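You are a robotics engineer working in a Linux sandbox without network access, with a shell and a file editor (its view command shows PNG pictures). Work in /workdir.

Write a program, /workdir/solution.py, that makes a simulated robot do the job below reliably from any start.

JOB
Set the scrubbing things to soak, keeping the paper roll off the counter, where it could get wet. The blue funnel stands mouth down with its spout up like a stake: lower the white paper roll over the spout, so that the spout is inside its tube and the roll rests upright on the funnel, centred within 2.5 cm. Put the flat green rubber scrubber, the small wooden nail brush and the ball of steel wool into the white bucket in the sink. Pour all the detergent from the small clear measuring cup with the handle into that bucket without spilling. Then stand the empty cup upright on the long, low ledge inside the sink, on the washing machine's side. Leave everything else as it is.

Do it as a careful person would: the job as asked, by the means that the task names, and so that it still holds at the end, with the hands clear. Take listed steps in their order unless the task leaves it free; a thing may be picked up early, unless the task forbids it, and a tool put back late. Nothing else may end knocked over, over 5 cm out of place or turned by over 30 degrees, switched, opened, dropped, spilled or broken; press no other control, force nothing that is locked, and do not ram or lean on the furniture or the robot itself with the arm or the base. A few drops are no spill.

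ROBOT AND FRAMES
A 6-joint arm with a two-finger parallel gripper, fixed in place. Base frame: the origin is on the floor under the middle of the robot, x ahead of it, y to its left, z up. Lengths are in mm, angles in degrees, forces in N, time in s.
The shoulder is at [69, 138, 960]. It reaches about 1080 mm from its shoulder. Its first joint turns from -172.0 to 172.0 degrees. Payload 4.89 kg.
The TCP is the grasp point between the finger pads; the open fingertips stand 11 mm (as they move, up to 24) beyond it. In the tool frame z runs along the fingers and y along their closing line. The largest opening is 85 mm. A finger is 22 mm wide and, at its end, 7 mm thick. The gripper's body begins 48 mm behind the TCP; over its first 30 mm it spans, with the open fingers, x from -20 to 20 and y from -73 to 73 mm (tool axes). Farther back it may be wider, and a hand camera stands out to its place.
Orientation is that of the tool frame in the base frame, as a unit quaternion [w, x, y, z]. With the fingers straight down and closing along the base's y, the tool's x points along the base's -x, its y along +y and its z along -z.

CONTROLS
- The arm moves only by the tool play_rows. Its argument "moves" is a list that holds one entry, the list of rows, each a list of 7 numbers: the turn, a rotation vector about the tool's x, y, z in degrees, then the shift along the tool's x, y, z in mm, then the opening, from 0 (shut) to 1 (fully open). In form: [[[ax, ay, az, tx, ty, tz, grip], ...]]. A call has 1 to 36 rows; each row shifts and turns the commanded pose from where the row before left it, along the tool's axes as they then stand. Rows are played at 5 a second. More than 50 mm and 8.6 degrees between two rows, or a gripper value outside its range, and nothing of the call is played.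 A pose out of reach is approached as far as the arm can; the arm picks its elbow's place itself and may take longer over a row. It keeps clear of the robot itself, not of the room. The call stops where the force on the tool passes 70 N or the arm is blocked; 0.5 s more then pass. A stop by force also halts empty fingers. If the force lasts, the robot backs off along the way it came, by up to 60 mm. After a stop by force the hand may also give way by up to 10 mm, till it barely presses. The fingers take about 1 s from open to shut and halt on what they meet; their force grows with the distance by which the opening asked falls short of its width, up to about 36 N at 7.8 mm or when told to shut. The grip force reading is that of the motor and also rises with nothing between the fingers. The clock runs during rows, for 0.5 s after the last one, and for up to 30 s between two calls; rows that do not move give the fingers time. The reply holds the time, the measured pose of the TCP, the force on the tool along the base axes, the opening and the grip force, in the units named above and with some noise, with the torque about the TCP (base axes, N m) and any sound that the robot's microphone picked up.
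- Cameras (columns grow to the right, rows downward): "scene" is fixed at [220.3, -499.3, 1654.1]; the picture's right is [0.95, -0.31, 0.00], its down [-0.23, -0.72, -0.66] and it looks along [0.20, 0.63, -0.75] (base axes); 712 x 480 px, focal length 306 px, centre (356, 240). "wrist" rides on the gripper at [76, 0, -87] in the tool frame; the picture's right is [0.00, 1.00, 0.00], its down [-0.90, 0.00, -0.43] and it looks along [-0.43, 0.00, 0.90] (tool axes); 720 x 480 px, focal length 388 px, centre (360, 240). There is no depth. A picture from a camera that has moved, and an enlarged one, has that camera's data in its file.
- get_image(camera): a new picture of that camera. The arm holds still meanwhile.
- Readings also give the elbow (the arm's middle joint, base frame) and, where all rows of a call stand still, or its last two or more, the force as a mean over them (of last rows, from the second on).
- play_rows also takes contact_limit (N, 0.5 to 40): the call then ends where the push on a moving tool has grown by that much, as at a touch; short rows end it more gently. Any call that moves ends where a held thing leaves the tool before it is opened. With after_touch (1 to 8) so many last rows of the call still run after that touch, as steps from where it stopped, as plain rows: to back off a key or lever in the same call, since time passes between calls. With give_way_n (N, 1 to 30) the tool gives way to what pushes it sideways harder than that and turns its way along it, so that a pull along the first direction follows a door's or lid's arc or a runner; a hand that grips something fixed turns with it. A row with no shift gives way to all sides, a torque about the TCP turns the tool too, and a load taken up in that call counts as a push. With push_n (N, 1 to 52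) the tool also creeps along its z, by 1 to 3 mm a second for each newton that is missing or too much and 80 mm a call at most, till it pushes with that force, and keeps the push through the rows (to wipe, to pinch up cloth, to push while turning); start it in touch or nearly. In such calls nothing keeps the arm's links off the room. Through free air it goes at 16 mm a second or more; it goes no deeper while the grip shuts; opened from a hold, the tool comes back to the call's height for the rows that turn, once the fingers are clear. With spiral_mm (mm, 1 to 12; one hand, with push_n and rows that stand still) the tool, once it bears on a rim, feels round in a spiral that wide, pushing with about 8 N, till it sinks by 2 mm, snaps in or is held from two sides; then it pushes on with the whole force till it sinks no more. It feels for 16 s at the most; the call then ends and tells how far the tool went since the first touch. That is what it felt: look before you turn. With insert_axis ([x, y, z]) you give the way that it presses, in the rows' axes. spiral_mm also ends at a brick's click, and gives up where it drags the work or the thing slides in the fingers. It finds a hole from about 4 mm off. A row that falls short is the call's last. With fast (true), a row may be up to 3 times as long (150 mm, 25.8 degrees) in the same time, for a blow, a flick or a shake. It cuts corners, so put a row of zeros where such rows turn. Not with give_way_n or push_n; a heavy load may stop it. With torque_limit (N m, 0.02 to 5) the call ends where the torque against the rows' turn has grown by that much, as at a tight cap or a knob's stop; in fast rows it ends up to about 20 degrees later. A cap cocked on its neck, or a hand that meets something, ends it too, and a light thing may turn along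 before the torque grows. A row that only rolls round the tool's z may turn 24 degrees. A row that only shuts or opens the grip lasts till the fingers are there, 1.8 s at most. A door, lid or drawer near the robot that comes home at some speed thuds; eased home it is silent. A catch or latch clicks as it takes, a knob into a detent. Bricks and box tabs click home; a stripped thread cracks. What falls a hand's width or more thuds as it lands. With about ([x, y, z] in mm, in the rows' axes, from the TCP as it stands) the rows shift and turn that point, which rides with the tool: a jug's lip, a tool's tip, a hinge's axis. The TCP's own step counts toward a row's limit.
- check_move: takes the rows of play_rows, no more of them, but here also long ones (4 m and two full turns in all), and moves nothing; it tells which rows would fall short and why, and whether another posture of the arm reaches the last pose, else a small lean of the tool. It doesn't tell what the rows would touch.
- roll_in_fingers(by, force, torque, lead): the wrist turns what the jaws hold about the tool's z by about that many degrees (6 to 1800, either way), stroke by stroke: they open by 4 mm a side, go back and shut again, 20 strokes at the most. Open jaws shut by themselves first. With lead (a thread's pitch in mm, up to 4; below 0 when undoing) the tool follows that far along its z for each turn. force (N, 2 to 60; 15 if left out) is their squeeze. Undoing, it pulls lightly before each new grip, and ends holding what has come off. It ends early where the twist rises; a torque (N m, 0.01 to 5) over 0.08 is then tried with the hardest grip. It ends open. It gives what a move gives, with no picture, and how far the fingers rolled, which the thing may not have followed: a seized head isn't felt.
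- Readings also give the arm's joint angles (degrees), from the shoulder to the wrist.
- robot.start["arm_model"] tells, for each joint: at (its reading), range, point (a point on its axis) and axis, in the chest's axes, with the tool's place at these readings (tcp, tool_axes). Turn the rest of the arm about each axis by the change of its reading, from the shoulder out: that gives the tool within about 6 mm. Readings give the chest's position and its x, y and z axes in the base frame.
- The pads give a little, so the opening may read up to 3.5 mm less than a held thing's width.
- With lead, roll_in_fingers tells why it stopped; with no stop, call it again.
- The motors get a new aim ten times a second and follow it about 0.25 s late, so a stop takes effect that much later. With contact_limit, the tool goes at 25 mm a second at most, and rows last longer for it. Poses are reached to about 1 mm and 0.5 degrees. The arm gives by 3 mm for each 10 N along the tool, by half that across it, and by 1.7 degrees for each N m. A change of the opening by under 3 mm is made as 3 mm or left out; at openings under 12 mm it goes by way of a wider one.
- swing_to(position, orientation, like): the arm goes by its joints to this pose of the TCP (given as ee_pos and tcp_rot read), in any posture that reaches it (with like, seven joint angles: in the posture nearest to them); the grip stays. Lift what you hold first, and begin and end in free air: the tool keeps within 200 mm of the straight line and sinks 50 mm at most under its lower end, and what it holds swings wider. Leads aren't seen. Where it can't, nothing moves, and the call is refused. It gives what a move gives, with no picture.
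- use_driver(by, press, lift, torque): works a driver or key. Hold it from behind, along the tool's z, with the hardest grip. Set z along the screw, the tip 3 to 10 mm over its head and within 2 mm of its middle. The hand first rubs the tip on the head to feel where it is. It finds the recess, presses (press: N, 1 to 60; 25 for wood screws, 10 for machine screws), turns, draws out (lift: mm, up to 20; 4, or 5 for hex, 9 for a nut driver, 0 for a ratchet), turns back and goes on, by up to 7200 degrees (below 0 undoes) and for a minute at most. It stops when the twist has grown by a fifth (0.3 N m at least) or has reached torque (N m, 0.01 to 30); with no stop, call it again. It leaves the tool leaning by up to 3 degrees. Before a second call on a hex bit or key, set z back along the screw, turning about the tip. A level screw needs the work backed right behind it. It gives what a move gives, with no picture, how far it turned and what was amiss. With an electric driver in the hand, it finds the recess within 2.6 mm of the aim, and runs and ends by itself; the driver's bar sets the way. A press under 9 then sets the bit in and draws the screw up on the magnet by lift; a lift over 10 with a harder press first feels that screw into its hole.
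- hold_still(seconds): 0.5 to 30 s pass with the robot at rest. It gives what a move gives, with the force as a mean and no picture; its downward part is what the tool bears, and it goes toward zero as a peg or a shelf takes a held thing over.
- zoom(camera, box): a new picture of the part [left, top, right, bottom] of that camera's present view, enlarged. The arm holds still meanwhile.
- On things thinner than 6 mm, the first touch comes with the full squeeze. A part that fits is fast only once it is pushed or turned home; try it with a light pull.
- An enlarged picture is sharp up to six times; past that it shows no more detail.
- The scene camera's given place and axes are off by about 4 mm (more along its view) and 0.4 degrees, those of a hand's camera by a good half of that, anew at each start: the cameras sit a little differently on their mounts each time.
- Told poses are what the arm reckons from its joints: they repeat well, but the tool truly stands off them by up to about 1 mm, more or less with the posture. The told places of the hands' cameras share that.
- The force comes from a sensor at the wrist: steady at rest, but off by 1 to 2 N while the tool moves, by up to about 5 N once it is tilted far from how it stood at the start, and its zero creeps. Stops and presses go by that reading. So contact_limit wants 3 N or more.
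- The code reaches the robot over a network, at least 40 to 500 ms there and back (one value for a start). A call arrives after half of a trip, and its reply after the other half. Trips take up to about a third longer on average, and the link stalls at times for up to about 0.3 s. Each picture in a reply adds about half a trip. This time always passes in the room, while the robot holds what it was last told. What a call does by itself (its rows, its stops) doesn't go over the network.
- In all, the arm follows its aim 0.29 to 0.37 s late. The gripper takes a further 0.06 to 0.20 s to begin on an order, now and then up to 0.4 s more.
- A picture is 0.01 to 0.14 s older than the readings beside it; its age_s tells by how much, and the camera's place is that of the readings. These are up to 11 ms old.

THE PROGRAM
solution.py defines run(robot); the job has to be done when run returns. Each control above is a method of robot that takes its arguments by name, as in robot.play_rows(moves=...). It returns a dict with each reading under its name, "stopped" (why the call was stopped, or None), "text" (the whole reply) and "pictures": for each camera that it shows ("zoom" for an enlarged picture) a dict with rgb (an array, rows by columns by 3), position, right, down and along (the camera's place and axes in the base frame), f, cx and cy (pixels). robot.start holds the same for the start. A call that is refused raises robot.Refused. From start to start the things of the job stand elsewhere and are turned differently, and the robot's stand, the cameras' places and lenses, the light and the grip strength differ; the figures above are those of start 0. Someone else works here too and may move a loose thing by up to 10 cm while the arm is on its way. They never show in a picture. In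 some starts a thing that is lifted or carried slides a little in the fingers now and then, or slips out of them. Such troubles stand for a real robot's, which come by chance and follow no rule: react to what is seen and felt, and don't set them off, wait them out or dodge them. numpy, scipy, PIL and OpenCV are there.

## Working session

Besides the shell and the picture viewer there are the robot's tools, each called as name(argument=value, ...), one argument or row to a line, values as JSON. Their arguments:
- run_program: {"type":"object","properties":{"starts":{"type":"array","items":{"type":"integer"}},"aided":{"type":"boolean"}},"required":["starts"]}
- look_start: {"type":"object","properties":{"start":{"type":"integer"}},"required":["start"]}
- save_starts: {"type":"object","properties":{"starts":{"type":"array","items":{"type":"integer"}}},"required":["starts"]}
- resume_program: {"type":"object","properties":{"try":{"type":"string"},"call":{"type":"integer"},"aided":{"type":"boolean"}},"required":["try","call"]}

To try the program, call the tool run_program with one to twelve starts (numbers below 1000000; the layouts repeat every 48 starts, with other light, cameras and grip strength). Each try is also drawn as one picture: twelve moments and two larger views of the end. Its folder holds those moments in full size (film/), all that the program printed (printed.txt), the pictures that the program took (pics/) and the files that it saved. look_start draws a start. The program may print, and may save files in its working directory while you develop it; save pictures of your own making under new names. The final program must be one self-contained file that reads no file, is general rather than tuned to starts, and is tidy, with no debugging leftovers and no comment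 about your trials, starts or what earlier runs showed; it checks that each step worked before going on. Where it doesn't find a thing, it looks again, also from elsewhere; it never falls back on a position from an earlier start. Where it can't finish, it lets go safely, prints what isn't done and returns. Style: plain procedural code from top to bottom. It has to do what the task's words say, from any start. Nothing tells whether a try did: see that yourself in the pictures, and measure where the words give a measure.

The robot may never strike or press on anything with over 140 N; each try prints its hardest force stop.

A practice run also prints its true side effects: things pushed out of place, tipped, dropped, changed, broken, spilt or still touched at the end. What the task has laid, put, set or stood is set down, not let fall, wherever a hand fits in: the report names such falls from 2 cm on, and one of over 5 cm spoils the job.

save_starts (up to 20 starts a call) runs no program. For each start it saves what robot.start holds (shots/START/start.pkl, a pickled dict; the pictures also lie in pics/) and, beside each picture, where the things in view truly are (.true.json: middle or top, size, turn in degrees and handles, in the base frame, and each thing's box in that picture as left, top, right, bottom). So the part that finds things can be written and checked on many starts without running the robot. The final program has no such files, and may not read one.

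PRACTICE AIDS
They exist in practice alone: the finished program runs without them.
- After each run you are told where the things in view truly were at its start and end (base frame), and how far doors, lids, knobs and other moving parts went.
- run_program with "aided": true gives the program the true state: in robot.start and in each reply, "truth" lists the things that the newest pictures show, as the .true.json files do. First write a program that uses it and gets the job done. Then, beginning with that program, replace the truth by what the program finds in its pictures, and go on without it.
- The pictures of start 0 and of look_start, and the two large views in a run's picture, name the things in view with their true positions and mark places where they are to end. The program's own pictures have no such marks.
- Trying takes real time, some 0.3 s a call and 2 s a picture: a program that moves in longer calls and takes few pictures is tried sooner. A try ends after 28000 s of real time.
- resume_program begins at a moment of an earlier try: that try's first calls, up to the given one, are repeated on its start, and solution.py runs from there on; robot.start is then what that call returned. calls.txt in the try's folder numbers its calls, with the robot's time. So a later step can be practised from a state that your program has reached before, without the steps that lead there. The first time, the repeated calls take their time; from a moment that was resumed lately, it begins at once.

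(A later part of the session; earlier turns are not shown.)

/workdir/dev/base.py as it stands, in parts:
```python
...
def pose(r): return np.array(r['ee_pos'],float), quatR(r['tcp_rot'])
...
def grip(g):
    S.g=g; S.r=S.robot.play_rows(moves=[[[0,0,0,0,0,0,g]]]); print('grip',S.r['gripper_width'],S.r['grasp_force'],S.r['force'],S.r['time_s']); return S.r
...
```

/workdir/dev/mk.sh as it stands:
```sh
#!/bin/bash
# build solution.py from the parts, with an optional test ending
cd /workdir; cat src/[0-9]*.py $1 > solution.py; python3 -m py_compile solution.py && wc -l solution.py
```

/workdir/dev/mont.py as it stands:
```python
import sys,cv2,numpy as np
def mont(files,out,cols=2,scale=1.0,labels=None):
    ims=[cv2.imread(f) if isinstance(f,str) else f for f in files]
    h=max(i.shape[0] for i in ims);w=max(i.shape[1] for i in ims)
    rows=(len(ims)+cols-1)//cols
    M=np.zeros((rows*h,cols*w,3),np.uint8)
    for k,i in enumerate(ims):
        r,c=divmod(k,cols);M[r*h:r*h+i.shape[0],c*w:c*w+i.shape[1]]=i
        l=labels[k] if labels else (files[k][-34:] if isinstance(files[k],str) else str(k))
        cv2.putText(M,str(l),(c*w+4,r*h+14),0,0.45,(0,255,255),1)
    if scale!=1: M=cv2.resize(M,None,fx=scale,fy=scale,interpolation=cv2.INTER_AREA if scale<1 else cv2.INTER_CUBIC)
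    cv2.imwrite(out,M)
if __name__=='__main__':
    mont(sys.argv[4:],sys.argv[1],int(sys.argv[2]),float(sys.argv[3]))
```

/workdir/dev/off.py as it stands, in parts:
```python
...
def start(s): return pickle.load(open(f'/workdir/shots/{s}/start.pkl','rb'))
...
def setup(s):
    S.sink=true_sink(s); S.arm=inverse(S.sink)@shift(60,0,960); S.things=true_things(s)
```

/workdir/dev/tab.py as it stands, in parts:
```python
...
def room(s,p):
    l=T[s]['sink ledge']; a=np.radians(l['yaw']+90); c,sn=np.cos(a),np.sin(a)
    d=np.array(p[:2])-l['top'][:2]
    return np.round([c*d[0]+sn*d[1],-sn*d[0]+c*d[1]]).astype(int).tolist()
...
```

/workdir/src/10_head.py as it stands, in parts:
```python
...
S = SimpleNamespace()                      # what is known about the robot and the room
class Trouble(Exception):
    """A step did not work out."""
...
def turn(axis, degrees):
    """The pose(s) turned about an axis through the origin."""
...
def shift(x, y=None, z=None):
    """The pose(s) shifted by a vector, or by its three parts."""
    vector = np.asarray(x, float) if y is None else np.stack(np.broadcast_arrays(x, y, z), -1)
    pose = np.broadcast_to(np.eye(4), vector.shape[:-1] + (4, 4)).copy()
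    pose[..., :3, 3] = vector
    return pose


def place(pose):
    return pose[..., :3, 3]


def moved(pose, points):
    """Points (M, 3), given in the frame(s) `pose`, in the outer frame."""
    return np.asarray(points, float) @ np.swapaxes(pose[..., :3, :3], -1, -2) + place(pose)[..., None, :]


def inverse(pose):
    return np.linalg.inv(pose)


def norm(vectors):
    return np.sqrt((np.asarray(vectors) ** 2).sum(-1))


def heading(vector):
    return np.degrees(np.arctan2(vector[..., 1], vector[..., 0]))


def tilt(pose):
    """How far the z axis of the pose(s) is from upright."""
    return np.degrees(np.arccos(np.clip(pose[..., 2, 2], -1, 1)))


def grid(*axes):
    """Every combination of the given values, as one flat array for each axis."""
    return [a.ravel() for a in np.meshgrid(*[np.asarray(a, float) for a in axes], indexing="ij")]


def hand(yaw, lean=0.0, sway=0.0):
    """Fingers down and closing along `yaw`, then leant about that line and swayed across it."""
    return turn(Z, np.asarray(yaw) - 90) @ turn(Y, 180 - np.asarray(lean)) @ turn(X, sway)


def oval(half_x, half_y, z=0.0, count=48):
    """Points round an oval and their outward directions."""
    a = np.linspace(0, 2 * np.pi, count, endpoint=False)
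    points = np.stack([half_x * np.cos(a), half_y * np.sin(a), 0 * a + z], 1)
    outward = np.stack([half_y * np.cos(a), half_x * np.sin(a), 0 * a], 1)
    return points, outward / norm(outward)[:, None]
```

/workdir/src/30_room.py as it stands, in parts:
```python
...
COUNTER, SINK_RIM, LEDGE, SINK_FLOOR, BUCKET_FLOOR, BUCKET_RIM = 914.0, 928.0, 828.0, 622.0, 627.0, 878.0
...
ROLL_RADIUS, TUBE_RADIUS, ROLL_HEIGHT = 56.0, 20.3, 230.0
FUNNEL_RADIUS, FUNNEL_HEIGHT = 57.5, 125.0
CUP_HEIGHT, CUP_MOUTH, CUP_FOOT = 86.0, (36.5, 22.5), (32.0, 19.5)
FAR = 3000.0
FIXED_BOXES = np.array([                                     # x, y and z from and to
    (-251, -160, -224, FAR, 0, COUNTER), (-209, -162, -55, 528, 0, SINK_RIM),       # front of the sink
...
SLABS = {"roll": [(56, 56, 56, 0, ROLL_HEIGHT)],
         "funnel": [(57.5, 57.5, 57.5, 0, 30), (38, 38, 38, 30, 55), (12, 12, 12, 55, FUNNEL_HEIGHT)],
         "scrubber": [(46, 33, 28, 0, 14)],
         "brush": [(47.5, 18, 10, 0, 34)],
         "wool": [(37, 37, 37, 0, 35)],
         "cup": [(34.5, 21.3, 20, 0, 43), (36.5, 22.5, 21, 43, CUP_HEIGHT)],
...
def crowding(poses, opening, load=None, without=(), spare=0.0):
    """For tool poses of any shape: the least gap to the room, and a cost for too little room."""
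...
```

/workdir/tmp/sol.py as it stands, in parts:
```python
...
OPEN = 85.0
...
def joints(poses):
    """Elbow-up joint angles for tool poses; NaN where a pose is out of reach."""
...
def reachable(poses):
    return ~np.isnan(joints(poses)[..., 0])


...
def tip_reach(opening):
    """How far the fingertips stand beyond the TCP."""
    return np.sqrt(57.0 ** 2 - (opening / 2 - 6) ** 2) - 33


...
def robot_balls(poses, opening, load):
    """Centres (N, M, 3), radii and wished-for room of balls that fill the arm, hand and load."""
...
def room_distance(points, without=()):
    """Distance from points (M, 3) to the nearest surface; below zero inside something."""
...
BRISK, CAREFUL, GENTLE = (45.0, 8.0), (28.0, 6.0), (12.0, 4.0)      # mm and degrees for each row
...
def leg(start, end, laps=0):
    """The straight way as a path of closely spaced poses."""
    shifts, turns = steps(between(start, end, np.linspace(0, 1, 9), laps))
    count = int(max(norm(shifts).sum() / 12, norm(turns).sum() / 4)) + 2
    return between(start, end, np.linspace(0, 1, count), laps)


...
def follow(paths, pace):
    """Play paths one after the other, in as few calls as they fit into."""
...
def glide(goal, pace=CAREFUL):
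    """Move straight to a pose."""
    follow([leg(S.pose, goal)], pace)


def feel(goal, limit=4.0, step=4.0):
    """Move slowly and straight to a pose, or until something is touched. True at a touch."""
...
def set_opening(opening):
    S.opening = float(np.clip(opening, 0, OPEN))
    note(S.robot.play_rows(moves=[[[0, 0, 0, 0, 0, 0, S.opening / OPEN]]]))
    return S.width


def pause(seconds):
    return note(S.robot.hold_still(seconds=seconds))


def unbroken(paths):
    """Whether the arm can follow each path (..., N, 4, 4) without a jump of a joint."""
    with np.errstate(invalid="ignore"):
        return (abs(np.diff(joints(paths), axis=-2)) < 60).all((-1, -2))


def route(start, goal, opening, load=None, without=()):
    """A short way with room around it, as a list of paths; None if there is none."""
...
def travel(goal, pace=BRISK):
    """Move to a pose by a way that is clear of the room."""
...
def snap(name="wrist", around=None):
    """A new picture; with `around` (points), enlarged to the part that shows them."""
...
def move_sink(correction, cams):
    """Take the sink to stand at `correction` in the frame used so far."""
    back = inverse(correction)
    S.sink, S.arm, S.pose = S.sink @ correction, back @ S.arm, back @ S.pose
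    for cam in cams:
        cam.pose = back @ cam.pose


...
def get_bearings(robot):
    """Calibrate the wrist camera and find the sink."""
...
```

View /workdir/tmp/m.png

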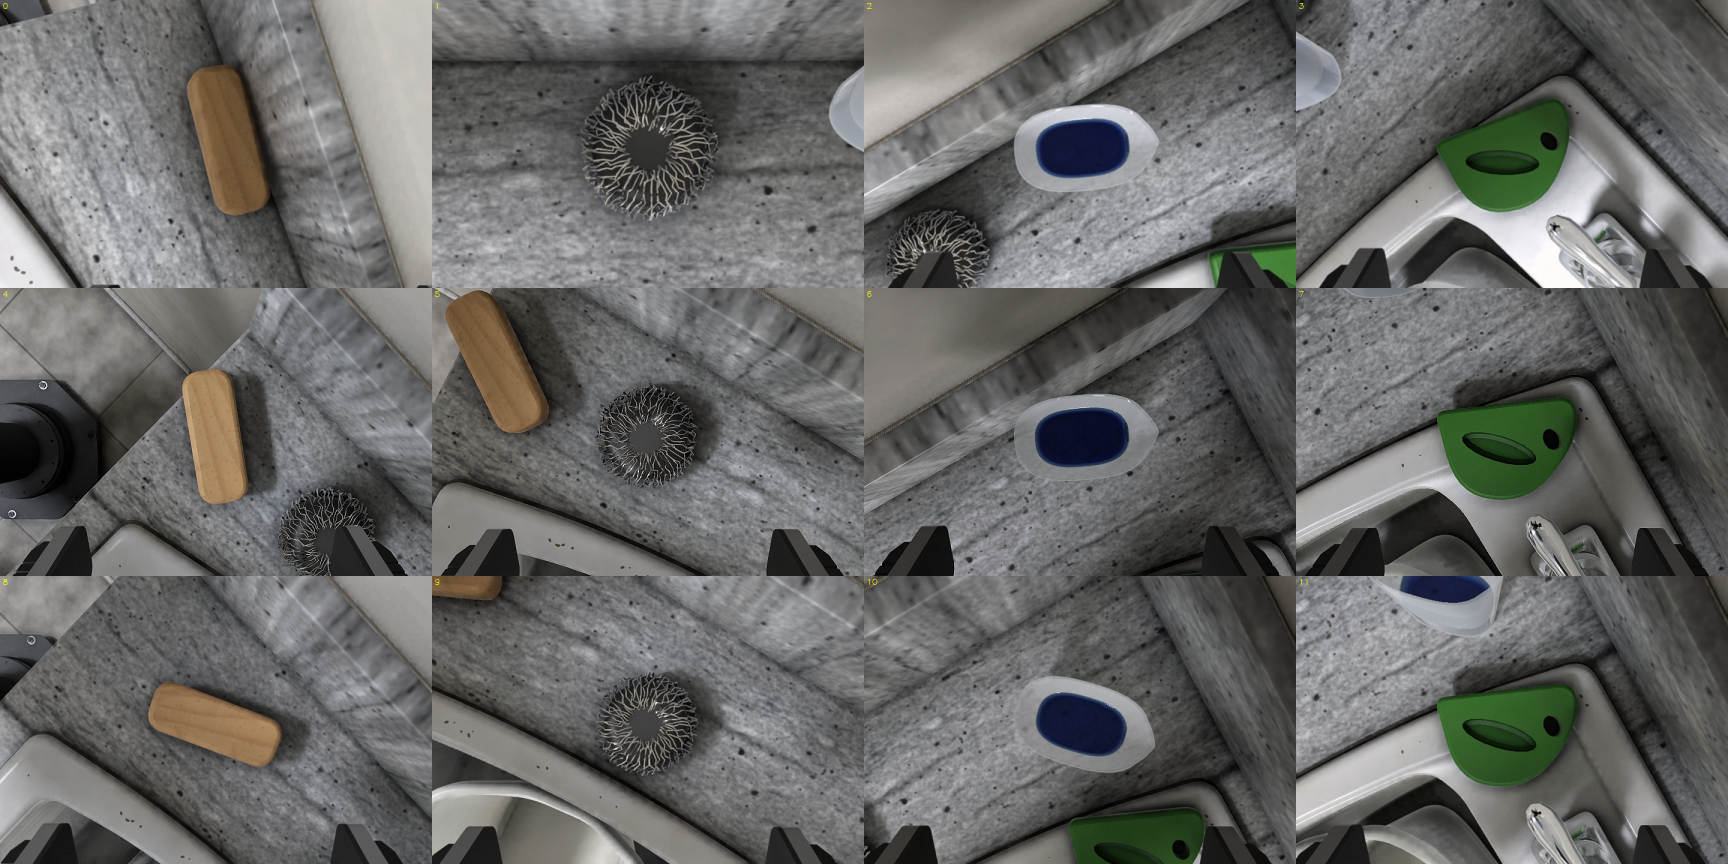

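```bash
cd /workdir; cat > src/70_handle.py <<'E'
# ---------------------------------------------------------------- taking and setting down

def body_balls(name):
    """Small balls on the surface of a thing, in its own frame."""
    rings = [np.c_[outline(half_x - 2, half_y - 2, radius - 2, z, 12)[0], np.full(12, 2.0)]
             for half_x, half_y, radius, bottom, top in SLABS[name]
             for z in np.linspace(bottom + 2, top - 2, int((top - bottom) / 50) + 2)]
    return np.vstack(rings)


def load_for(name, grip):
    """The balls of a thing in the frame of a tool that holds it at `grip`."""
    balls = body_balls(name)
    return np.c_[moved(inverse(grip), balls[:, :3]), balls[:, 3]]


def ways_in(poses, directions, length, count=5):
    """Straight ways (N, count, 4, 4) that come to the poses from `length` along `directions`."""
    return shift(np.asarray(directions)[..., None, :] * np.linspace(length, 0, count)[:, None]) @ poses[:, None]


def rate(ways, opening, load=None, without=(), bias=0.0, least=0.0, keep=200):
    """The cost of each way; infinite where it is blocked, or where it is not among the best."""
    bias, cost = bias + np.zeros(len(ways)), np.full(len(ways), np.inf)
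    usable = np.flatnonzero(unbroken(ways))
    gap, crowded = crowding(ways[usable, -1], opening, load, without)
    usable = usable[gap >= least][np.argsort((crowded + bias[usable])[gap >= least])[:keep]]
    gap, crowded = crowding(ways[usable], opening, load, without)
    cost[usable] = np.where(gap.min(1) >= least, crowded.max(1) + bias[usable], np.inf)
    return cost


def cheapest(cost, count):
    return [i for i in np.argsort(cost)[:count] if np.isfinite(cost[i])]


def go_to_best(ways, cost, pace=BRISK):
    """Travel to the beginning of the best way that can be got to, and return its index."""
    for i in cheapest(cost, 12):
        paths = route(S.pose, ways[i, 0], max(S.width, S.opening), S.load)
        if paths is not None:
            follow(paths, pace)
            return i
    raise Trouble("no clear way")


def back_off(length, pace=CAREFUL):
    """Leave a tight place upward or backward, whichever has more room."""
    directions = np.array([Z, Z - S.pose[:3, 2], -S.pose[:3, 2], 2 * Z - S.pose[:3, 2] + X * -0.8])
    for share in (1, 0.6, 0.3):
        ways = ways_in(np.array([S.pose] * len(directions)), directions / norm(directions)[:, None], share * length, 9)
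        cost = crowding(ways[:, :-1], max(S.width, S.opening), S.load)[1].sum(1) + 0.3 * np.arange(len(ways))
        if np.isfinite(cost.min()):
            return glide(ways[cost.argmin(), 0], pace)


def lowest_tip(poses, opening):
    """The lowest corner of the fingertips."""
    corners = np.stack(grid((-11, 11), np.outer((-1, 1), (opening / 2, opening / 2 + 7)).ravel(), [tip_reach(opening)]), 1)
    points = moved(poses, corners)
    return points[np.arange(len(poses)), points[..., 2].argmin(1)]


def roll_grips():
    """Pinches of the roll's wall with one finger in the tube, in the roll's frame."""
    lean, side = grid((0, 12, -12, 24, -24, 35, -35, 45, -45, 55, -55), (1, -1))
    turns, slant, depth = hand(90, lean), np.radians(abs(lean)) + 1e-6, 28 - 0.27 * abs(lean)
    behind, ahead = depth * np.tan(slant), np.minimum(22 * np.cos(slant), depth / np.tan(slant))
    inner = np.sqrt(TUBE_RADIUS ** 2 - (behind + ahead) ** 2 / 4)
    corner = lowest_tip(turns, 39.0)
    middle = corner[:, 0] + np.sign(corner[:, 0] - moved(turns, [[0, 0, tip_reach(39.0)]])[:, 0, 0]) * (behind - ahead) / 2
    grips = shift(-middle, side * (ROLL_RADIUS + inner) / 2, ROLL_HEIGHT - depth - corner[:, 2]) @ turns
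    return SimpleNamespace(grips=grips, opening=ROLL_RADIUS + inner - 11, bias=(lean / 22) ** 2,
                           spins=np.arange(0, 360, 15), widths=(28, 46))


def flat_grips(name):
    """Grips across a low thing with the fingertips just above what it lies on."""
    half_x, half_y = SLABS[name][0][:2]
    ends = (0, -0.4 * half_x, 0.4 * half_x) if name == "brush" else (0,)
    lean, sway, along, across, play = grid(np.arange(-48, 49, 12), (0, -15, 15, -28, 28) if name == "brush" else (0,), ends,
                                           (0, -4, 4, -8, 8), (12, 24))
    opening, turns = np.minimum(2 * half_y + play, OPEN), hand(90, lean, sway)
    pads = moved(turns, [[0, 0, tip_reach(2 * half_y) - 10]])[:, 0]
    low = np.minimum(lowest_tip(turns, 2.0 * half_y)[:, 2], lowest_tip(turns, 2.0 * half_y + 24 * (name == "brush"))[:, 2])
    grips = shift(along - pads[:, 0], across - pads[:, 1], 2.5 - low) @ turns
    bias = (lean / 30) ** 2 + (sway / 12) ** 2 + abs(along) / 12 + abs(across) / 6
    return SimpleNamespace(grips=grips, opening=opening, bias=bias, spins=np.arange(0, 360, 15 if name == "wool" else 180),
                           widths=(1.4 * half_y, 2 * half_y + 12))


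def cup_grips():
    """Grips across the upper part of the cup, over its width or its length."""
    lean, depth, yaw = grid(np.arange(-70, 71, 10), (20, 34), (90, 0))
    turns = hand(yaw, lean)
    pads = moved(turns, [[0, 0, 8]])[:, 0]
    grips = shift(-pads + np.c_[0 * depth, 0 * depth, CUP_HEIGHT - depth]) @ turns
    bias = ((abs(lean) - 40) / 30) ** 2 + 0.5 * (depth < 30) + 3 * (yaw == 0)
    return SimpleNamespace(grips=grips, opening=np.where(yaw == 0, OPEN, 60.0), bias=bias, spins=np.array([0, 180]), widths=(30, 76))


def plan_grasp(name, choice, later=None):
    """Ways onto a thing, their costs, and the grip and opening of each. `later` gives the cost
    of what is to be done with a grip."""
    poses = (S.things[name] @ turn(Z, choice.spins) @ choice.grips[:, None]).reshape(-1, 4, 4)
    index = np.repeat(np.arange(len(choice.grips)), len(choice.spins))
    ways, cost = ways_in(poses, -poses[:, :3, 2], 70), np.full(len(poses), np.inf)
    for opening in np.unique(choice.opening.round()):
        part = choice.opening.round()[index] == opening
        cost[part] = rate(ways[part], opening, None, ("roll",) * (name == "roll"), choice.bias[index][part], -0.5)
    if later is not None:
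        first, total = cost.reshape(len(choice.grips), -1).min(1), np.full(len(choice.grips), np.inf)
        for i in cheapest(first, 40):
            if first[i] < np.min(first + total):
                total[i] = later(choice.grips[i])
        cost += total[index]
    return ways, cost, choice.grips[index], choice.opening[index]


def take(name, choice, later=None):
    """Look at a thing from close by until it is where the hand is aiming, grip it and lift it."""
    for _ in range(4):
        ways, cost, grips, openings = plan_grasp(name, choice, later)
        set_opening(OPEN)
        i = go_to_best(ways_in(ways[:, 0], -ways[:, 0, :3, 2], 0, 1), cost)
        aimed = S.things[name]
        find(name)
        change = S.things[name] @ inverse(aimed)
        if norm(place(S.things[name]) - place(aimed)) < 5 and abs(heading(change[:3, 0])) < 6:
            break
    else:
        raise Trouble("the %s keeps moving" % name)
    set_opening(openings[i])
    glide(change @ ways[i, 1], GENTLE)
    if feel(change @ ways[i, -1]) and norm(place(S.pose) - place(change @ ways[i, -1])) > 5:
        raise Trouble("the fingers met something on their way to the %s" % name)
    S.held, S.grip, S.load = name, grips[i], load_for(name, grips[i])
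    del S.things[name]
    if not choice.widths[0] < set_opening(0) < choice.widths[1]:
        raise Trouble("the %s is not between the fingers" % name)
    back_off(60, GENTLE)


def let_go(play):
    """Open the fingers by `play`, note where the thing is, and leave it."""
    S.things[S.held], S.held, S.load = S.pose @ inverse(S.grip), None, None
    set_opening(S.width + play)


def set_down(way, beyond):
    """Go down a way and on until the held thing touches. Returns how far above the way's end it did."""
    direction = (place(way[-1]) - place(way[0])) / norm(place(way[-1]) - place(way[0]))
    glide(shift(-20 * direction) @ way[-1])
    if not feel(shift(beyond * direction) @ way[-1], step=2.0):
        raise Trouble("the %s found nothing to rest on" % S.held)
    return S.pose[2, 3] - way[-1, 2, 3]


# ---------------------------------------------------------------- the steps of the job

def funnel_ways(grip):
    """Ways that lower the roll over the spout, and their costs."""
    poses = shift(*place(S.things["funnel"])[:2], SEAT) @ turn(Z, np.arange(0, 360, 10)) @ grip
    ways = ways_in(poses, Z, COUNTER + FUNNEL_HEIGHT + 22 - SEAT)
    return ways, rate(ways, 60.0, None, ("funnel", "roll"), least=2)


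def stand_roll():
    if S.held != "roll":
        find("funnel")
        find("roll")
        take("roll", roll_grips(), lambda grip: funnel_ways(grip)[1].min())
    ways, cost = funnel_ways(S.grip)
    way = ways[go_to_best(ways, cost, CAREFUL)]
    if not feel(shift(-15 * Z) @ way[-1], step=3.0):
        raise Trouble("the roll found nothing to rest on")
    print("roll seated at", place(S.pose @ inverse(S.grip)), S.force)
    let_go(22)
    glide(S.pose @ shift(0, 0, -60), GENTLE)


def bucket_ways():
    """Ways that bring the held thing to the floor of the bucket, and their costs."""
    u, v, yaw, lean, sway = grid((-70, -35, 0, 35, 70), (-35, 0, 35), np.arange(0, 360, 30), (-24, -12, 0, 12, 24), (-12, 0, 12))
    turns = hand(yaw, lean, sway)
    load, tips = moved(turns, S.load[:, :3]), lowest_tip(turns, S.width)
    spots = moved(S.things["bucket"], np.c_[u, v, 0 * u])
    height = BUCKET_FLOOR + 4 - np.minimum(load[..., 2].min(1) - 2, tips[:, 2])
    poses = shift(np.c_[spots[:, :2] - load.mean(1)[:, :2], height]) @ turns
    directions = Z - poses[:, :3, 2]
    ways = ways_in(poses, directions / norm(directions)[:, None], 350, 8)
    return ways, rate(ways, S.width + 12, S.load, bias=(tilt(turns @ inverse(S.grip)) / 20) ** 2, least=2)


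def soak(name):
    if S.held != name:
        find("bucket")
        find(name)
        take(name, flat_grips(name))
    ways, cost = bucket_ways()
    way = ways[go_to_best(ways, cost)]
    print(name, "touched", set_down(way, 14), cost.min(), S.force)
    let_go(12)
    glide(way[0])


def pouring_ways(grip):
    """Ways that tip the cup about the closing line over the bucket, and their costs."""
    yaw, side, height, v = grid(np.arange(0, 360, 15), (1, -1), (910, 950, 990, 1030, 1070), (-25, 0, 25))
    axis = grip[:3, 1].round()
    forward = np.cross(axis, Z)
    lips = side[:, None] * forward * (abs(forward[:2]) @ CUP_MOUTH) + CUP_HEIGHT * Z
    spots = moved(S.things["bucket"], np.c_[0 * v, v, height])
    ways = (shift(spots) @ turn(Z, yaw))[:, None] @ turn(axis, side[:, None] * np.linspace(0, POUR_ANGLE, 7)) @ (shift(-lips) @ grip)[:, None]
    away = (grip[:3, 2] @ forward) * side > -0.05              # the stream must not run toward the hand
    return ways[away], rate(ways[away], 50.0, load_for("cup", grip), ("cup",), ((height - 910) / 60 + abs(v) / 50)[away], 5, 60)


def ledge_ways(grip):
    """Ways that lower the cup upright onto the ledge, and their costs."""
    x, y, yaw = grid((0, -40, 40), (2, 8, 14), np.arange(0, 360, 15))
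    ways = ways_in(shift(x, y, LEDGE + 4) @ turn(Z, yaw) @ grip, Z, 130, 6)
    overhang = np.maximum(y + np.hypot(*(CUP_FOOT * np.c_[np.sin(np.radians(yaw)), np.cos(np.radians(yaw))]).T) - 33, 0)
    return ways, rate(ways, 60.0 if abs(grip[1, 1]) > 0.7 else OPEN, load_for("cup", grip), ("cup",), overhang / 3 + abs(x) / 60 + y / 14, 2, 60)


def pour():
    if S.held != "cup":
        find("bucket")
        find("cup")
        take("cup", cup_grips(), lambda grip: pouring_ways(grip)[1].min() + ledge_ways(grip)[1].min())
    ways, cost = pouring_ways(S.grip)
    way = ways[go_to_best(ways, cost, CAREFUL)]
    path = np.concatenate([leg(a, b)[:-1] for a, b in zip(way, way[1:])] + [way[-1:]])
    snap()
    follow([path], (8.0, 3.0))
    pause(3)
    snap(); snap("scene")
    follow([path[::-1]], GENTLE)
    snap()


def stand_cup():
    ways, cost = ledge_ways(S.grip)
    way = ways[go_to_best(ways, cost, CAREFUL)]
    print("cup touched", set_down(way, 14), cost.min(), S.force)
    let_go(12)
    back_off(130, GENTLE)


E
python3 - <<'E'
p='src/10_head.py'; s=open(p).read()
i=s.index('def oval(')
s=s[:i]+'''def outline(half_x, half_y, radius, z=0.0, count=48):
    """Points round a rounded oblong, their tangents and their outward directions."""
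    a = np.linspace(0, 2 * np.pi, 361)[:-1] + 0.001
    dense = radius * np.c_[np.cos(a), np.sin(a)] + np.sign(np.c_[np.cos(a), np.sin(a)]) * [half_x - radius, half_y - radius]
    dense = np.vstack([dense, dense[:1]])
    way = np.r_[0, np.cumsum(norm(np.diff(dense, axis=0)))]
    at = np.linspace(0, way[-1], count, endpoint=False)
    x, y, a = (np.interp(at, way, part) for part in (*dense.T, np.r_[a, a[0] + 2 * np.pi]))
    return np.c_[x, y, 0 * x + z], np.c_[-np.sin(a), np.cos(a), 0 * a], np.c_[np.cos(a), np.sin(a), 0 * a]


'''
open(p,'w').write(s)
p='src/30_room.py'; s=open(p).read()
s=s.replace("FAR = 3000.0\n","SEAT, POUR_ANGLE = 969.0, 122.0            # where the roll rests on the funnel; how far the cup is tipped\nFAR = 3000.0\n")
open(p,'w').write(s)
E
cat > dev/t8.py <<'E'
from off import *
S.pose=None
for s in map(int,sys.argv[1:]) if len(sys.argv)>1 else range(36):
    setup(s); t=time.time(); out=[str(s)]
    def show(name,choice,later=None):
        ways,cost,grips,op=plan_grasp(name,choice,later); i=cost.argmin()
        if not np.isfinite(cost[i]): out.append(name+' NONE!!!'); return None
        g=crowding(ways[i],op[i],None,('roll',)*(name=='roll'))[0].min()
        out.append('%s c%.1f g%.0f t%.0f'%(name,cost[i],g,180-tilt(ways[i,-1]))); return grips[i]
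    g=show('roll',roll_grips(),lambda grip: funnel_ways(grip)[1].min())
    S.things['roll']=shift(*place(S.things['funnel'])[:2],SEAT)
    for n,w in (('scrubber',66),('brush',36),('wool',72)):
        g=show(n,flat_grips(n))
        del S.things[n]
        if g is None: continue
        S.grip=g;S.load=load_for(n,g);S.width=w
        ways,cost=bucket_ways(); i=cost.argmin(); out.append('(b%.1f)'%cost[i]); S.things[n]=ways[i,-1]@inverse(g)
    g=show('cup',cup_grips(),lambda grip: pouring_ways(grip)[1].min() + ledge_ways(grip)[1].min())
    if g is not None: out.append('ax%d p%.1f l%.1f'%(abs(g[1,1])>0.7,pouring_ways(g)[1].min(),ledge_ways(g)[1].min()))
    print(' | '.join(out),'%.0fs'%(time.time()-t),flush=True)
E
cd dev; (python3 t8.py $(seq 0 2 35) > ../tmp/a.txt 2>&1 &  python3 t8.py $(seq 1 2 35) > ../tmp/b.txt 2>&1; wait); sort -n ../tmp/a.txt ../tmp/b.txt
```

```text
0 | roll c0.0 g89 t0 | scrubber c1.4 g6 t36 | (b0.8) | brush c0.1 g4 t0 | (b1.9) | wool c0.0 g5 t0 | (binf) | cup c4.1 g6 t40 | ax0 p0.5 l0.6 7s
1 | roll c0.0 g82 t0 | scrubber c1.4 g6 t36 | (b0.8) | brush c0.0 g4 t0 | (b1.9) | wool c0.0 g5 t0 | (binf) | cup NONE!!! 3s
2 | roll c0.3 g70 t12 | scrubber c1.4 g6 t36 | (b0.8) | brush c0.0 g4 t0 | (b4.4) | wool c0.6 g6 t24 | (binf) | cup c4.1 g6 t40 | ax0 p0.0 l1.1 6s
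3 | roll c0.3 g43 t12 | scrubber c1.4 g6 t36 | (b0.8) | brush c0.2 g4 t12 | (b2.6) | wool c0.2 g6 t12 | (binf) | cup c4.1 g6 t40 | ax0 p0.0 l0.6 6s
4 | roll c0.3 g102 t12 | scrubber c2.3 g5 t24 | (b1.1) | brush c0.0 g4 t0 | (b4.1) | wool c0.0 g5 t0 | (binf) | cup c3.6 g6 t40 | ax0 p0.0 l0.6 6s
5 | roll c0.0 g101 t0 | scrubber c2.3 g5 t24 | (b0.8) | brush c0.0 g4 t0 | (b3.6) | wool c0.2 g6 t12 | (binf) | cup c3.6 g6 t40 | ax0 p0.0 l0.6 5s
6 | roll c1.2 g86 t24 | scrubber c1.4 g6 t36 | (b0.8) | brush c3.0 g3 t19 | (b1.4) | wool c0.3 g6 t12 | (binf) | cup c2.1 g7 t40 | ax1 p0.0 l1.6 7s
7 | roll c0.3 g83 t12 | scrubber c1.4 g6 t36 | (b0.8) | brush c2.5 g3 t28 | (b1.2) | wool c0.2 g6 t12 | (binf) | cup c2.1 g7 t40 | ax1 p0.0 l1.6 5s
8 | roll c2.5 g88 t35 | scrubber c1.4 g6 t36 | (b0.8) | brush c0.0 g4 t0 | (b2.7) | wool c0.6 g6 t24 | (b10.5) | cup c2.1 g7 t40 | ax1 p0.0 l1.6 5s
9 | roll c2.5 g61 t35 | scrubber c2.3 g5 t24 | (b2.2) | brush c0.2 g6 t12 | (b9.8) | wool c0.2 g6 t12 | (binf) | cup c4.1 g6 t40 | ax0 p0.0 l0.6 6s
10 | roll c0.3 g81 t12 | scrubber c1.4 g6 t36 | (b0.8) | brush c0.0 g4 t0 | (b2.7) | wool c0.0 g6 t0 | (b9.1) | cup c6.2 g2 t30 | ax1 p0.7 l1.7 6s
11 | roll c2.5 g30 t35 | scrubber c1.4 g6 t36 | (b4.3) | brush c0.2 g4 t12 | (b5.7) | wool c0.0 g6 t0 | (binf) | cup c2.1 g7 t40 | ax1 p0.0 l1.6 6s
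12 | roll c4.2 g56 t45 | scrubber c1.8 g6 t36 | (b0.8) | brush c9.6 g3 t36 | (b2.8) | wool c0.6 g6 t24 | (binf) | cup c2.1 g7 t40 | ax1 p0.0 l1.6 6s
13 | roll c0.3 g77 t12 | scrubber c1.4 g6 t36 | (b0.8) | brush c5.1 g3 t28 | (b2.7) | wool c0.2 g6 t12 | (b4.2) | cup c8.0 g1 t30 | ax1 p0.7 l1.6 6s
14 | roll c0.0 g82 t0 | scrubber c1.4 g6 t36 | (b0.8) | brush c0.0 g4 t0 | (b2.7) | wool c0.6 g6 t24 | (b6.7) | cup c3.6 g6 t40 | ax0 p0.0 l0.6 7s
15 | roll c6.2 g72 t55 | scrubber c1.4 g6 t36 | (b0.8) | brush c0.0 g4 t0 | (b1.9) | wool c0.2 g6 t12 | (binf) | cup c2.1 g7 t40 | ax1 p0.0 l1.6 6s
16 | roll c0.0 g87 t0 | scrubber c1.4 g6 t36 | (b0.8) | brush c0.0 g4 t0 | (b1.9) | wool c0.2 g6 t12 | (binf) | cup c3.5 g7 t40 | ax1 p0.7 l2.3 7s
17 | roll c0.2 g17 t0 | scrubber c1.4 g6 t36 | (b0.8) | brush c0.2 g4 t12 | (b1.3) | wool c0.6 g6 t24 | (binf) | cup c2.1 g7 t40 | ax1 p0.0 l1.6 6s
18 | roll c2.5 g29 t35 | scrubber c1.4 g6 t36 | (b0.8) | brush c0.0 g4 t0 | (b1.9) | wool c0.2 g6 t12 | (binf) | cup c2.8 g7 t30 | ax1 p0.7 l1.6 4s
19 | roll c0.0 g88 t0 | scrubber c4.2 g2 t24 | (b0.8) | brush c8.3 g3 t30 | (b1.9) | wool c0.6 g6 t24 | (binf) | cup c4.2 g6 t40 | ax0 p0.1 l0.6 5s
20 | roll c1.2 g28 t24 | scrubber c1.4 g6 t36 | (b2.8) | brush NONE!!! | wool c0.2 g6 t12 | (b6.3) | cup c3.7 g4 t40 | ax0 p0.0 l0.6 4s
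21 | roll c4.2 g72 t45 | scrubber c1.4 g6 t36 | (b0.8) | brush c0.0 g4 t0 | (b1.9) | wool c0.0 g5 t0 | (binf) | cup c4.1 g6 t40 | ax0 p0.0 l0.6 5s
22 | roll c2.5 g72 t35 | scrubber c1.4 g6 t36 | (b0.8) | brush c7.3 g3 t28 | (b3.2) | wool c0.0 g5 t0 | (binf) | cup c4.6 g6 t40 | ax0 p0.5 l0.6 5s
23 | roll c1.2 g104 t24 | scrubber c1.4 g6 t36 | (b0.8) | brush c4.6 g3 t19 | (b2.4) | wool c0.0 g5 t0 | (binf) | cup c2.1 g7 t40 | ax1 p0.0 l1.6 6s
24 | roll c1.2 g21 t24 | scrubber c1.4 g6 t36 | (b0.8) | brush c0.0 g4 t0 | (b2.7) | wool c0.6 g6 t24 | (b7.9) | cup c2.5 g7 t40 | ax1 p0.1 l1.6 4s
25 | roll c0.0 g28 t0 | scrubber c1.4 g6 t36 | (b0.8) | brush c0.2 g4 t12 | (b2.6) | wool c0.2 g6 t12 | (binf) | cup c2.8 g7 t40 | ax1 p0.0 l2.3 4s
26 | roll c2.5 g71 t35 | scrubber c1.4 g6 t36 | (b0.8) | brush c0.2 g4 t12 | (b1.3) | wool c0.0 g6 t0 | (binf) | cup c4.6 g6 t40 | ax0 p0.5 l0.6 6s
27 | roll c2.5 g35 t35 | scrubber c1.8 g6 t36 | (b0.8) | brush c12.6 g3 t36 | (b3.3) | wool c0.0 g5 t0 | (b9.4) | cup c2.1 g7 t40 | ax1 p0.0 l1.6 5s
28 | roll c0.3 g84 t12 | scrubber c1.4 g6 t36 | (b0.8) | brush c5.0 g3 t28 | (b0.8) | wool c0.2 g6 t12 | (b9.0) | cup c2.1 g7 t40 | ax1 p0.0 l1.6 6s
29 | roll c0.0 g79 t0 | scrubber c1.5 g6 t36 | (b0.8) | brush c0.0 g4 t0 | (b2.7) | wool c0.6 g6 t24 | (b12.9) | cup NONE!!! 3s
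30 | roll c2.5 g27 t35 | scrubber c1.4 g6 t36 | (b0.8) | brush c9.6 g3 t36 | (b3.2) | wool c0.6 g6 t24 | (binf) | cup c2.1 g7 t40 | ax1 p0.0 l1.6 5s
31 | roll c1.2 g86 t24 | scrubber c1.4 g6 t36 | (b0.8) | brush c0.2 g4 t12 | (b1.3) | wool c0.2 g6 t12 | (binf) | cup c6.8 g2 t40 | ax0 p0.0 l0.6 4s
32 | roll c4.2 g59 t45 | scrubber c4.3 g2 t24 | (b0.7) | brush c0.2 g4 t12 | (b0.8) | wool c0.0 g5 t0 | (binf) | cup c3.6 g6 t40 | ax0 p0.0 l0.6 5s
33 | roll c1.2 g83 t24 | scrubber c2.3 g5 t24 | (b0.8) | brush c0.0 g4 t0 | (b3.6) | wool c0.6 g6 t24 | (binf) | cup c3.6 g6 t40 | ax0 p0.0 l0.6 5s
34 | roll c0.0 g64 t0 | scrubber c1.4 g6 t36 | (b0.8) | brush c1.1 g4 t12 | (b0.8) | wool c0.2 g6 t12 | (b8.3) | cup c2.1 g7 t40 | ax1 p0.0 l1.6 5s
35 | roll c2.5 g89 t35 | scrubber c1.4 g6 t36 | (b0.8) | brush c0.0 g4 t0 | (b1.9) | wool c0.2 g6 t12 | (binf) | cup c4.1 g6 t40 | ax0 p0.0 l1.1 5s
```

```bash
cd /workdir/dev; cat > t9.py <<'E'
from off import *
def why(P,op,load=None,without=()):
    c,r,w=robot_balls(P[None],op,load); g=room_distance(c[0],without)-r; i=g.argmin(); return 'gap %.1f ball %d at %s tool %s'%(g[i],i,c[0,i],moved(inverse(P),c[0,i:i+1])[0])
for s in (1,29):
    setup(s); S.things={k:v for k,v in S.things.items() if k in('cup','bucket')}
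    ch=cup_grips()
    for g,op in zip(ch.grips,ch.opening):
        for sp in (0,180):
            P=S.things['cup']@turn(Z,sp)@g
            if reachable(P) and crowding(P[None],op)[0][0]>-25 and place(g)[2]<62: print(s,sp,P[:3,2].round(2),op,why(P,op),joints(P))
E
python3 t9.py
```

```text
1 0 [-0.3  0.8 -0.5] 60.0 gap 7.5 ball 45 at [287.6 639.  960.6] tool [-10.5  30.5   0.7] [ 6.1 70.3 16.2 65.3 32.4 65.4]
1 0 [-0.2  0.7 -0.6] 60.0 gap 5.3 ball 77 at [ 273.7  585.7 1014.2] tool [  0.   0. -67.] [ 7.7 68.4 16.7 72.  41.3 72.7]
1 0 [-0.2  0.6 -0.8] 60.0 gap 6.2 ball 77 at [ 270.7  594.4 1023.5] tool [ -0.   0. -67.] [ 9.7 68.3 13.8 74.3 50.6 77.9]
1 180 [ 0.2  0.1 -1. ] 85.0 gap -14.7 ball 97 at [ 218.8  700.  1009.3] tool [  7.   68.5 -37.2] [20.1 58.2 30.2 98.4 90.2  1. ]
1 180 [ 0.3  0.1 -0.9] 85.0 gap -17.6 ball 97 at [ 211.9  697.6 1006.1] tool [  7.   68.5 -37.2] [ 20.1  50.7  48.6 119.2  90.4   1. ]
1 180 [ 0.5  0.2 -0.9] 85.0 gap -15.4 ball 97 at [ 205.6  695.4 1001.7] tool [  7.   68.5 -37.2] [ 20.2  46.8  60.8 137.6  90.6   1. ]
1 180 [-0.2  0.6 -0.8] 60.0 gap 6.2 ball 77 at [ 270.7  594.4 1023.5] tool [ -0.   0. -67.] [   9.7   68.3   13.8   74.3   50.6 -102.1]
1 180 [ 0.6  0.2 -0.8] 85.0 gap -17.1 ball 56 at [ 210.3  697.1 1005.1] tool [ -7.   68.5 -37.2] [ 20.2  45.4  69.5 154.9  90.8   0.9]
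1 180 [-0.2  0.7 -0.6] 60.0 gap 5.3 ball 77 at [ 273.7  585.7 1014.2] tool [  0.   0. -67.] [   7.7   68.4   16.7   72.    41.3 -107.3]
1 180 [ 0.7  0.2 -0.6] 85.0 gap -15.0 ball 56 at [ 204.2  695.  1000.4] tool [ -7.   68.5 -37.2] [ 20.3  46.   75.6 171.6  91.    0.8]
1 180 [-0.3  0.8 -0.5] 60.0 gap -0.8 ball 119 at [297.6 516.2 949.2] tool [ 80.   0. -97.] [   6.1   70.3   16.2   65.3   32.4 -114.6]
1 180 [ 0.8  0.3 -0.5] 85.0 gap -13.2 ball 56 at [199.  693.2 994.7] tool [ -7.   68.5 -37.2] [ 20.3  48.4  79.  187.4  91.1   0.7]
29 0 [ 0.3  0.1 -0.9] 85.0 gap -8.7 ball 56 at [ 245.6  688.7 1010.9] tool [ -7.   68.5 -37.2] [ 66.5  60.   30.9 110.7  92.6   7.1]
29 0 [ 0.5  0.1 -0.9] 85.0 gap -6.8 ball 56 at [ 238.2  686.8 1008.7] tool [ -7.   68.5 -37.2] [ 66.9  54.1  47.1 131.   93.9   6.9]
29 0 [ 0.6  0.2 -0.8] 85.0 gap -5.1 ball 56 at [ 231.3  685.1 1005.1] tool [ -7.   68.5 -37.2] [ 67.3  51.8  57.4 148.9  95.3   6.4]
29 0 [ 0.7  0.2 -0.6] 85.0 gap -3.5 ball 56 at [ 225.   683.5 1000.4] tool [ -7.   68.5 -37.2] [ 67.6  51.9  64.1 165.7  96.6   5.6]
29 0 [ 0.8  0.2 -0.5] 85.0 gap -2.2 ball 56 at [219.6 682.2 994.7] tool [ -7.   68.5 -37.2] [ 67.9  53.9  67.8 181.4  97.7   4.5]
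```

```bash
cd /workdir; python3 - <<'E'
p='src/70_handle.py'; s=open(p).read()
s=s.replace('''    return ways, rate(ways, S.width + 12, S.load, bias=(tilt(turns @ inverse(S.grip)) / 20) ** 2, least=2)
''','''    bias = (tilt(turns @ inverse(S.grip)) / 20) ** 2 + (S.held != "wool") * (3 - norm(np.c_[u, v]) / 26)
    for name in S.soaking:
        bias += 12 * np.maximum(1 - norm(spots[:, :2] - place(S.things[name])[:2]) / 90, 0)
    return ways, rate(ways, S.width + 12, S.load, S.soaking, bias, least=2)
''')
s=s.replace('''    let_go(12)
    glide(way[0])
''','''    let_go(12)
    glide(way[0])
    S.soaking.append(name)
''')
s=s.replace("glide(shift(-20 * direction) @ way[-1])","glide(shift(-40 * direction) @ way[-1])")
open(p,'w').write(s)
p='dev/t8.py'; s=open(p).read()
s=s.replace("setup(s); t=","setup(s); S.soaking=[]; t=").replace("S.grip=g;","S.held=n;S.grip=g;").replace("S.things[n]=ways[i,-1]@inverse(g)","S.things[n]=ways[i,-1]@inverse(g); S.soaking.append(n); out[-1]+=str(moved(inverse(S.things['bucket']),[place(S.things[n])])[0,:2].round())")
open(p,'w').write(s)
E
cat > dev/x_aided.py <<'E'
NAMES={'kitchen roll':'roll','funnel':'funnel','silicone scrubber':'scrubber','bucket':'bucket','nail brush':'brush','steel scourer':'wool','measuring cup':'cup'}
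def learn(reply,only=None):
    for t in reply['truth']['things'] if isinstance(reply['truth'],dict) else reply['truth']:
        n=NAMES.get(t['name'])
        if n and only in (None,n) and n!=S.held:
            P=inverse(S.sink)@shift(*t['centre'][:2],0 if n=='bucket' else t['foot_top_z'][0])@turn(Z,t['yaw'])
            if n=='funnel': P=P@shift(-10,0,0)
            if n=='scrubber': P=P@turn(Z,90)@shift(-7,-8,0)@turn(Z,156)
            if n in S.things and norm(place(P)-place(S.things[n]))>3: print('   moved:',n,place(S.things[n]),place(P))
            S.things[n]=P
def find(name):
    learn(S.robot.get_image(camera='wrist'),name); learn(S.robot.get_image(camera='scene'),name)
def run(robot):
    np.set_printoptions(suppress=True,precision=1)
    get_bearings(robot); S.held=None; S.soaking=[]
    T=robot.start['truth']; T=T['things'] if isinstance(T,dict) else T
    l=[t for t in T if t['name']=='sink ledge'][0]
    move_sink(inverse(S.sink)@shift(*l['top'][:2],0)@turn(Z,l['yaw']+90),list(S.cameras.values()))
    S.things={}; learn(robot.start)
    so=set_opening
    def logged(o):
        w=so(o); print('  opening',o,'->',w); return w
    globals()['set_opening']=logged
    for step in (stand_roll,lambda:soak('scrubber'),lambda:soak('brush'),lambda:soak('wool'),pour,stand_cup):
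        try: step()
        except Trouble as e:
            print('TROUBLE',e,S.width,S.force,place(S.pose)); snap(); snap('scene'); return
    travel(shift(0,250,1200)@hand(90)); snap('scene')
E
dev/mk.sh dev/x_aided.py; cd dev; python3 t8.py 0 9 11
```

```text
933 solution.py
0 | roll c0.0 g89 t0 | scrubber c1.4 g6 t36 | (b1.9)[-36. -34.] | brush c0.1 g4 t0 | (b5.1)[41. -4.] | wool c0.0 g5 t0 | (b6.4)[-70.  -4.] | cup c4.1 g6 t40 | ax0 p0.5 l0.6 7s
9 | roll c2.5 g61 t35 | scrubber c2.3 g5 t24 | (b2.7)[-72.   1.] | brush c0.2 g6 t12 | (b6.2)[ 39. -44.] | wool c0.2 g6 t12 | (b11.0)[-31. -44.] | cup c4.1 g6 t40 | ax0 p0.0 l0.6 6s
11 | roll c2.5 g30 t35 | scrubber c1.4 g6 t36 | (b4.6)[-68.  -2.] | brush c0.2 g4 t12 | (b7.3)[28. -4.] | wool c0.0 g6 t0 | (binf)[-66. -28.] | cup c2.1 g7 t40 | ax1 p0.0 l1.6 7s
```

run_program(
  starts=[0],
  aided=true,
)

```text
start 0: the program ran to its end; ended at 122 s after 67 calls; force stops 0; side effects: steel scourer is still touched; picture: runs/013_start0/film.png
truly, at the start (base frame, mm): kitchen roll middle [451.0, -331.0, 1029.0], turned 13.0 degrees; funnel middle [608.0, -354.0, 976.0], turned -3.0 degrees; silicone scrubber middle [885.0, 294.0, 935.0], turned -90.0 degrees; bucket middle [653.0, 108.0, 751.0], turned -84.0 degrees; nail brush middle [430.0, 361.0, 931.0], turned -171.0 degrees; steel scourer middle [572.0, 378.0, 931.0], turned 60.0 degrees; measuring cup middle [707.0, 420.0, 957.0], turned -13.0 degrees; sink ledge top [600.0, -208.0, 828.0], turned -90.0 degrees
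truly, at the end (base frame, mm): kitchen roll middle [598.0, -356.0, 1085.0], turned 1.0 degrees; funnel middle [608.0, -353.0, 976.0], turned 1.0 degrees; bucket middle [653.0, 108.0, 751.0], turned -84.0 degrees; nail brush middle [660.0, 78.0, 643.0], turned -119.0 degrees; steel scourer middle [572.0, 378.0, 931.0], turned 60.0 degrees; measuring cup middle [707.0, 420.0, 957.0], turned -13.0 degrees; sink ledge top [600.0, -208.0, 828.0], turned -90.0 degrees; night light middle [664.0, 480.0, 1216.0], turned 0.0 degrees; hot tap handle middle [876.0, 188.0, 969.0], turned to 0.0 degrees (shut 0.0, open 80.0); swivel spout middle [814.0, 87.0, 1019.0], turned to 35.5 degrees (shut -35.0, open 60.0); bucket handle middle [667.0, -27.0, 886.0], turned to -0.0 degrees (shut 0.0, open 164.0); cold tap handle middle [877.0, 75.0, 969.0], turned to 0.0 degrees (shut 0.0, open 80.0)
truly, parts that move: soil level dial turns from 0 (shut) to 114 (open) degrees: 76 at the start, 76 to 76 on the way, 76 at the end; hand soap pump slides from 0 (shut) to 9 (open) mm: -0 at the start, -0 to -0 on the way, -0 at the end; bucket handle turns from 0 (shut) to 164 (open) degrees: -0 at the start, -0 to -0 on the way, -0 at the end; castile soap pump slides from 0 (shut) to 9 (open) mm: -0 at the start, -0 to -0 on the way, -0 at the end; hot tap handle turns from 0 (shut) to 80 (open) degrees: 0 at the start, 0 to 0 on the way, 0 at the end; swivel spout turns from -35 (shut) to 60 (open) degrees: 35.5 at the start, 35.5 to 35.5 on the way, 35.5 at the end; cold tap handle turns from 0 (shut) to 80 (open) degrees: 0 at the start, 0 to 0 on the way, 0 at the end; left sink cabinet door turns from 0 (shut) to 86 (open) degrees: 0 at the start, 0 to 0 on the way, 0 at the end
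  opening 85.0 -> 85.1
  opening 62.06135082576773 -> 62.4
  opening 0 -> 30.8
roll seated at [  -1.6 -145.   975.5] [-0.1  0.8  1. ]
  opening 52.5 -> 52.9
  opening 85.0 -> 84.8
  opening 78.0 -> 78.1
  opening 0 -> 59.9
scrubber touched -1.9520772217952072 1.8722529042151654 [0.4 1.  3.3]
  opening 71.9 -> 71.7
  opening 85.0 -> 85.1
  opening 48.0 -> 48.4
  opening 0 -> 35.6
brush touched -6.321349563697822 5.286728402144535 [-0.7 -0.1  2.9]
  opening 47.6 -> 47.3
  opening 85.0 -> 85.1
  opening 85.0 -> 85.1
  opening 0 -> 41.7
TROUBLE the wool is not between the fingers 41.7 [-3.4 -1.8 14.6] [-27.4 585.9 937. ]
```

View /workdir/runs/013_start0/film.png

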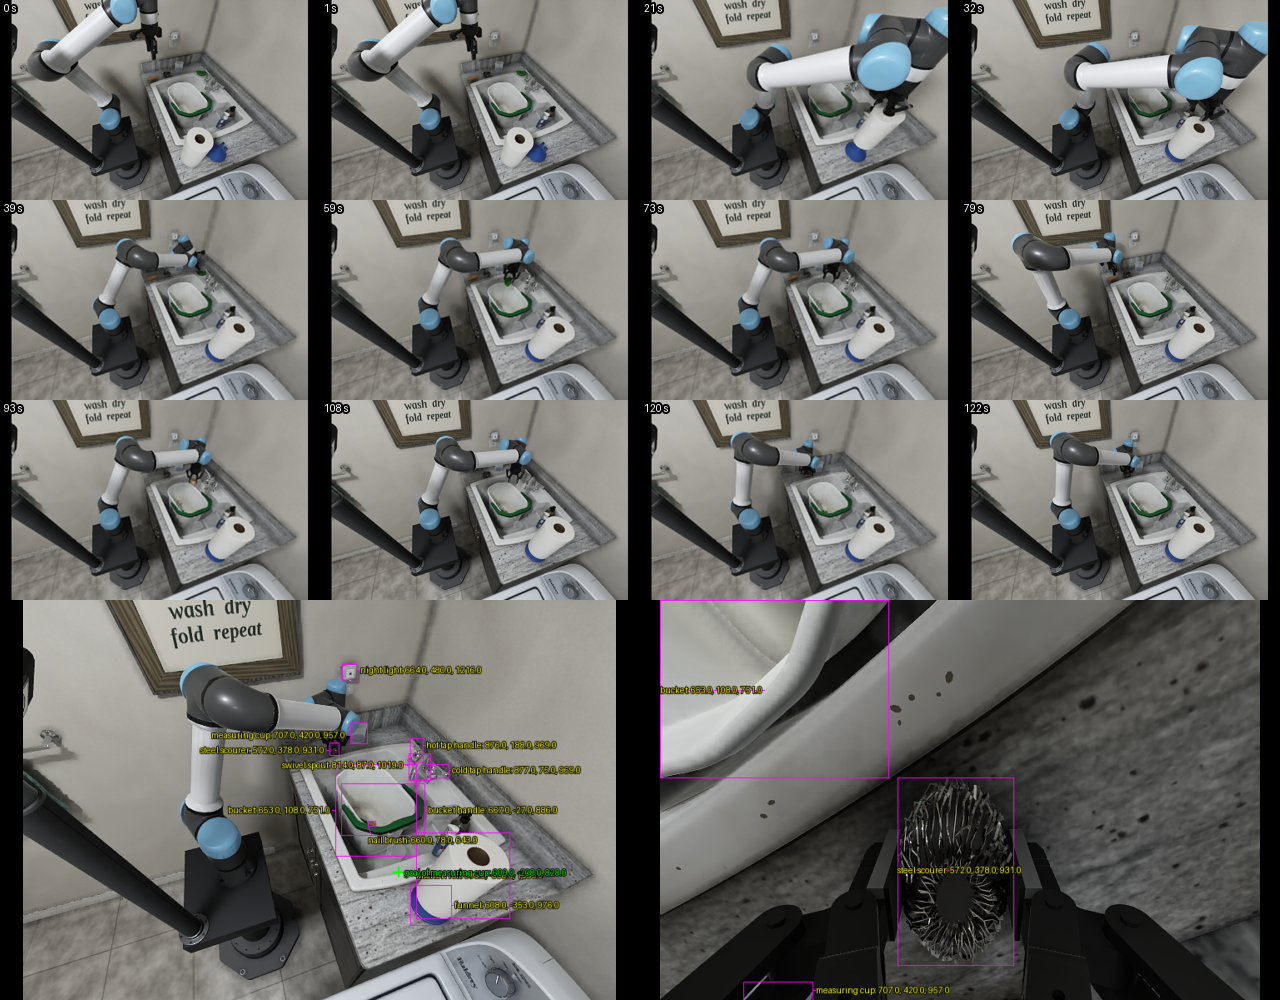

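```bash
cd /workdir; python3 - <<'E'
p='src/70_handle.py'; s=open(p).read()
s=s.replace("low = np.minimum(lowest_tip(turns, 2.0 * half_y)[:, 2], lowest_tip(turns, 2.0 * half_y + 24 * (name == \"brush\"))[:, 2])",
 "low = np.minimum(lowest_tip(turns, SQUEEZED[name])[:, 2], lowest_tip(turns, min(2 * half_y + 24, OPEN))[:, 2])")
s=s.replace("widths=(1.4 * half_y, 2 * half_y + 12))","widths=(0.6 * SQUEEZED[name], 2 * half_y + 10))")
s=s.replace("widths=(28, 46)","widths=(22, 46)")
s=s.replace("""    print(name, "touched", set_down(way, 14), cost.min(), S.force)
    let_go(12)""","""    print(name, "touched", set_down(way, 14), cost.min(), S.force)
    let_go(2 * SLABS[name][0][1] + 9 - S.width)""").replace("rate(ways, S.width + 12, S.load, S.soaking","rate(ways, 2 * SLABS[S.held][0][1] + 9, S.load, S.soaking")
open(p,'w').write(s)
p='src/30_room.py'; s=open(p).read()
s=s.replace("FAR = 3000.0\n","SQUEEZED = {\"roll\": 31.0, \"scrubber\": 60.0, \"brush\": 35.0, \"wool\": 42.0, \"cup\": 40.0}   # in the grip\nFAR = 3000.0\n")
open(p,'w').write(s)
E
dev/mk.sh dev/x_aided.py
```

```text
934 solution.py
```

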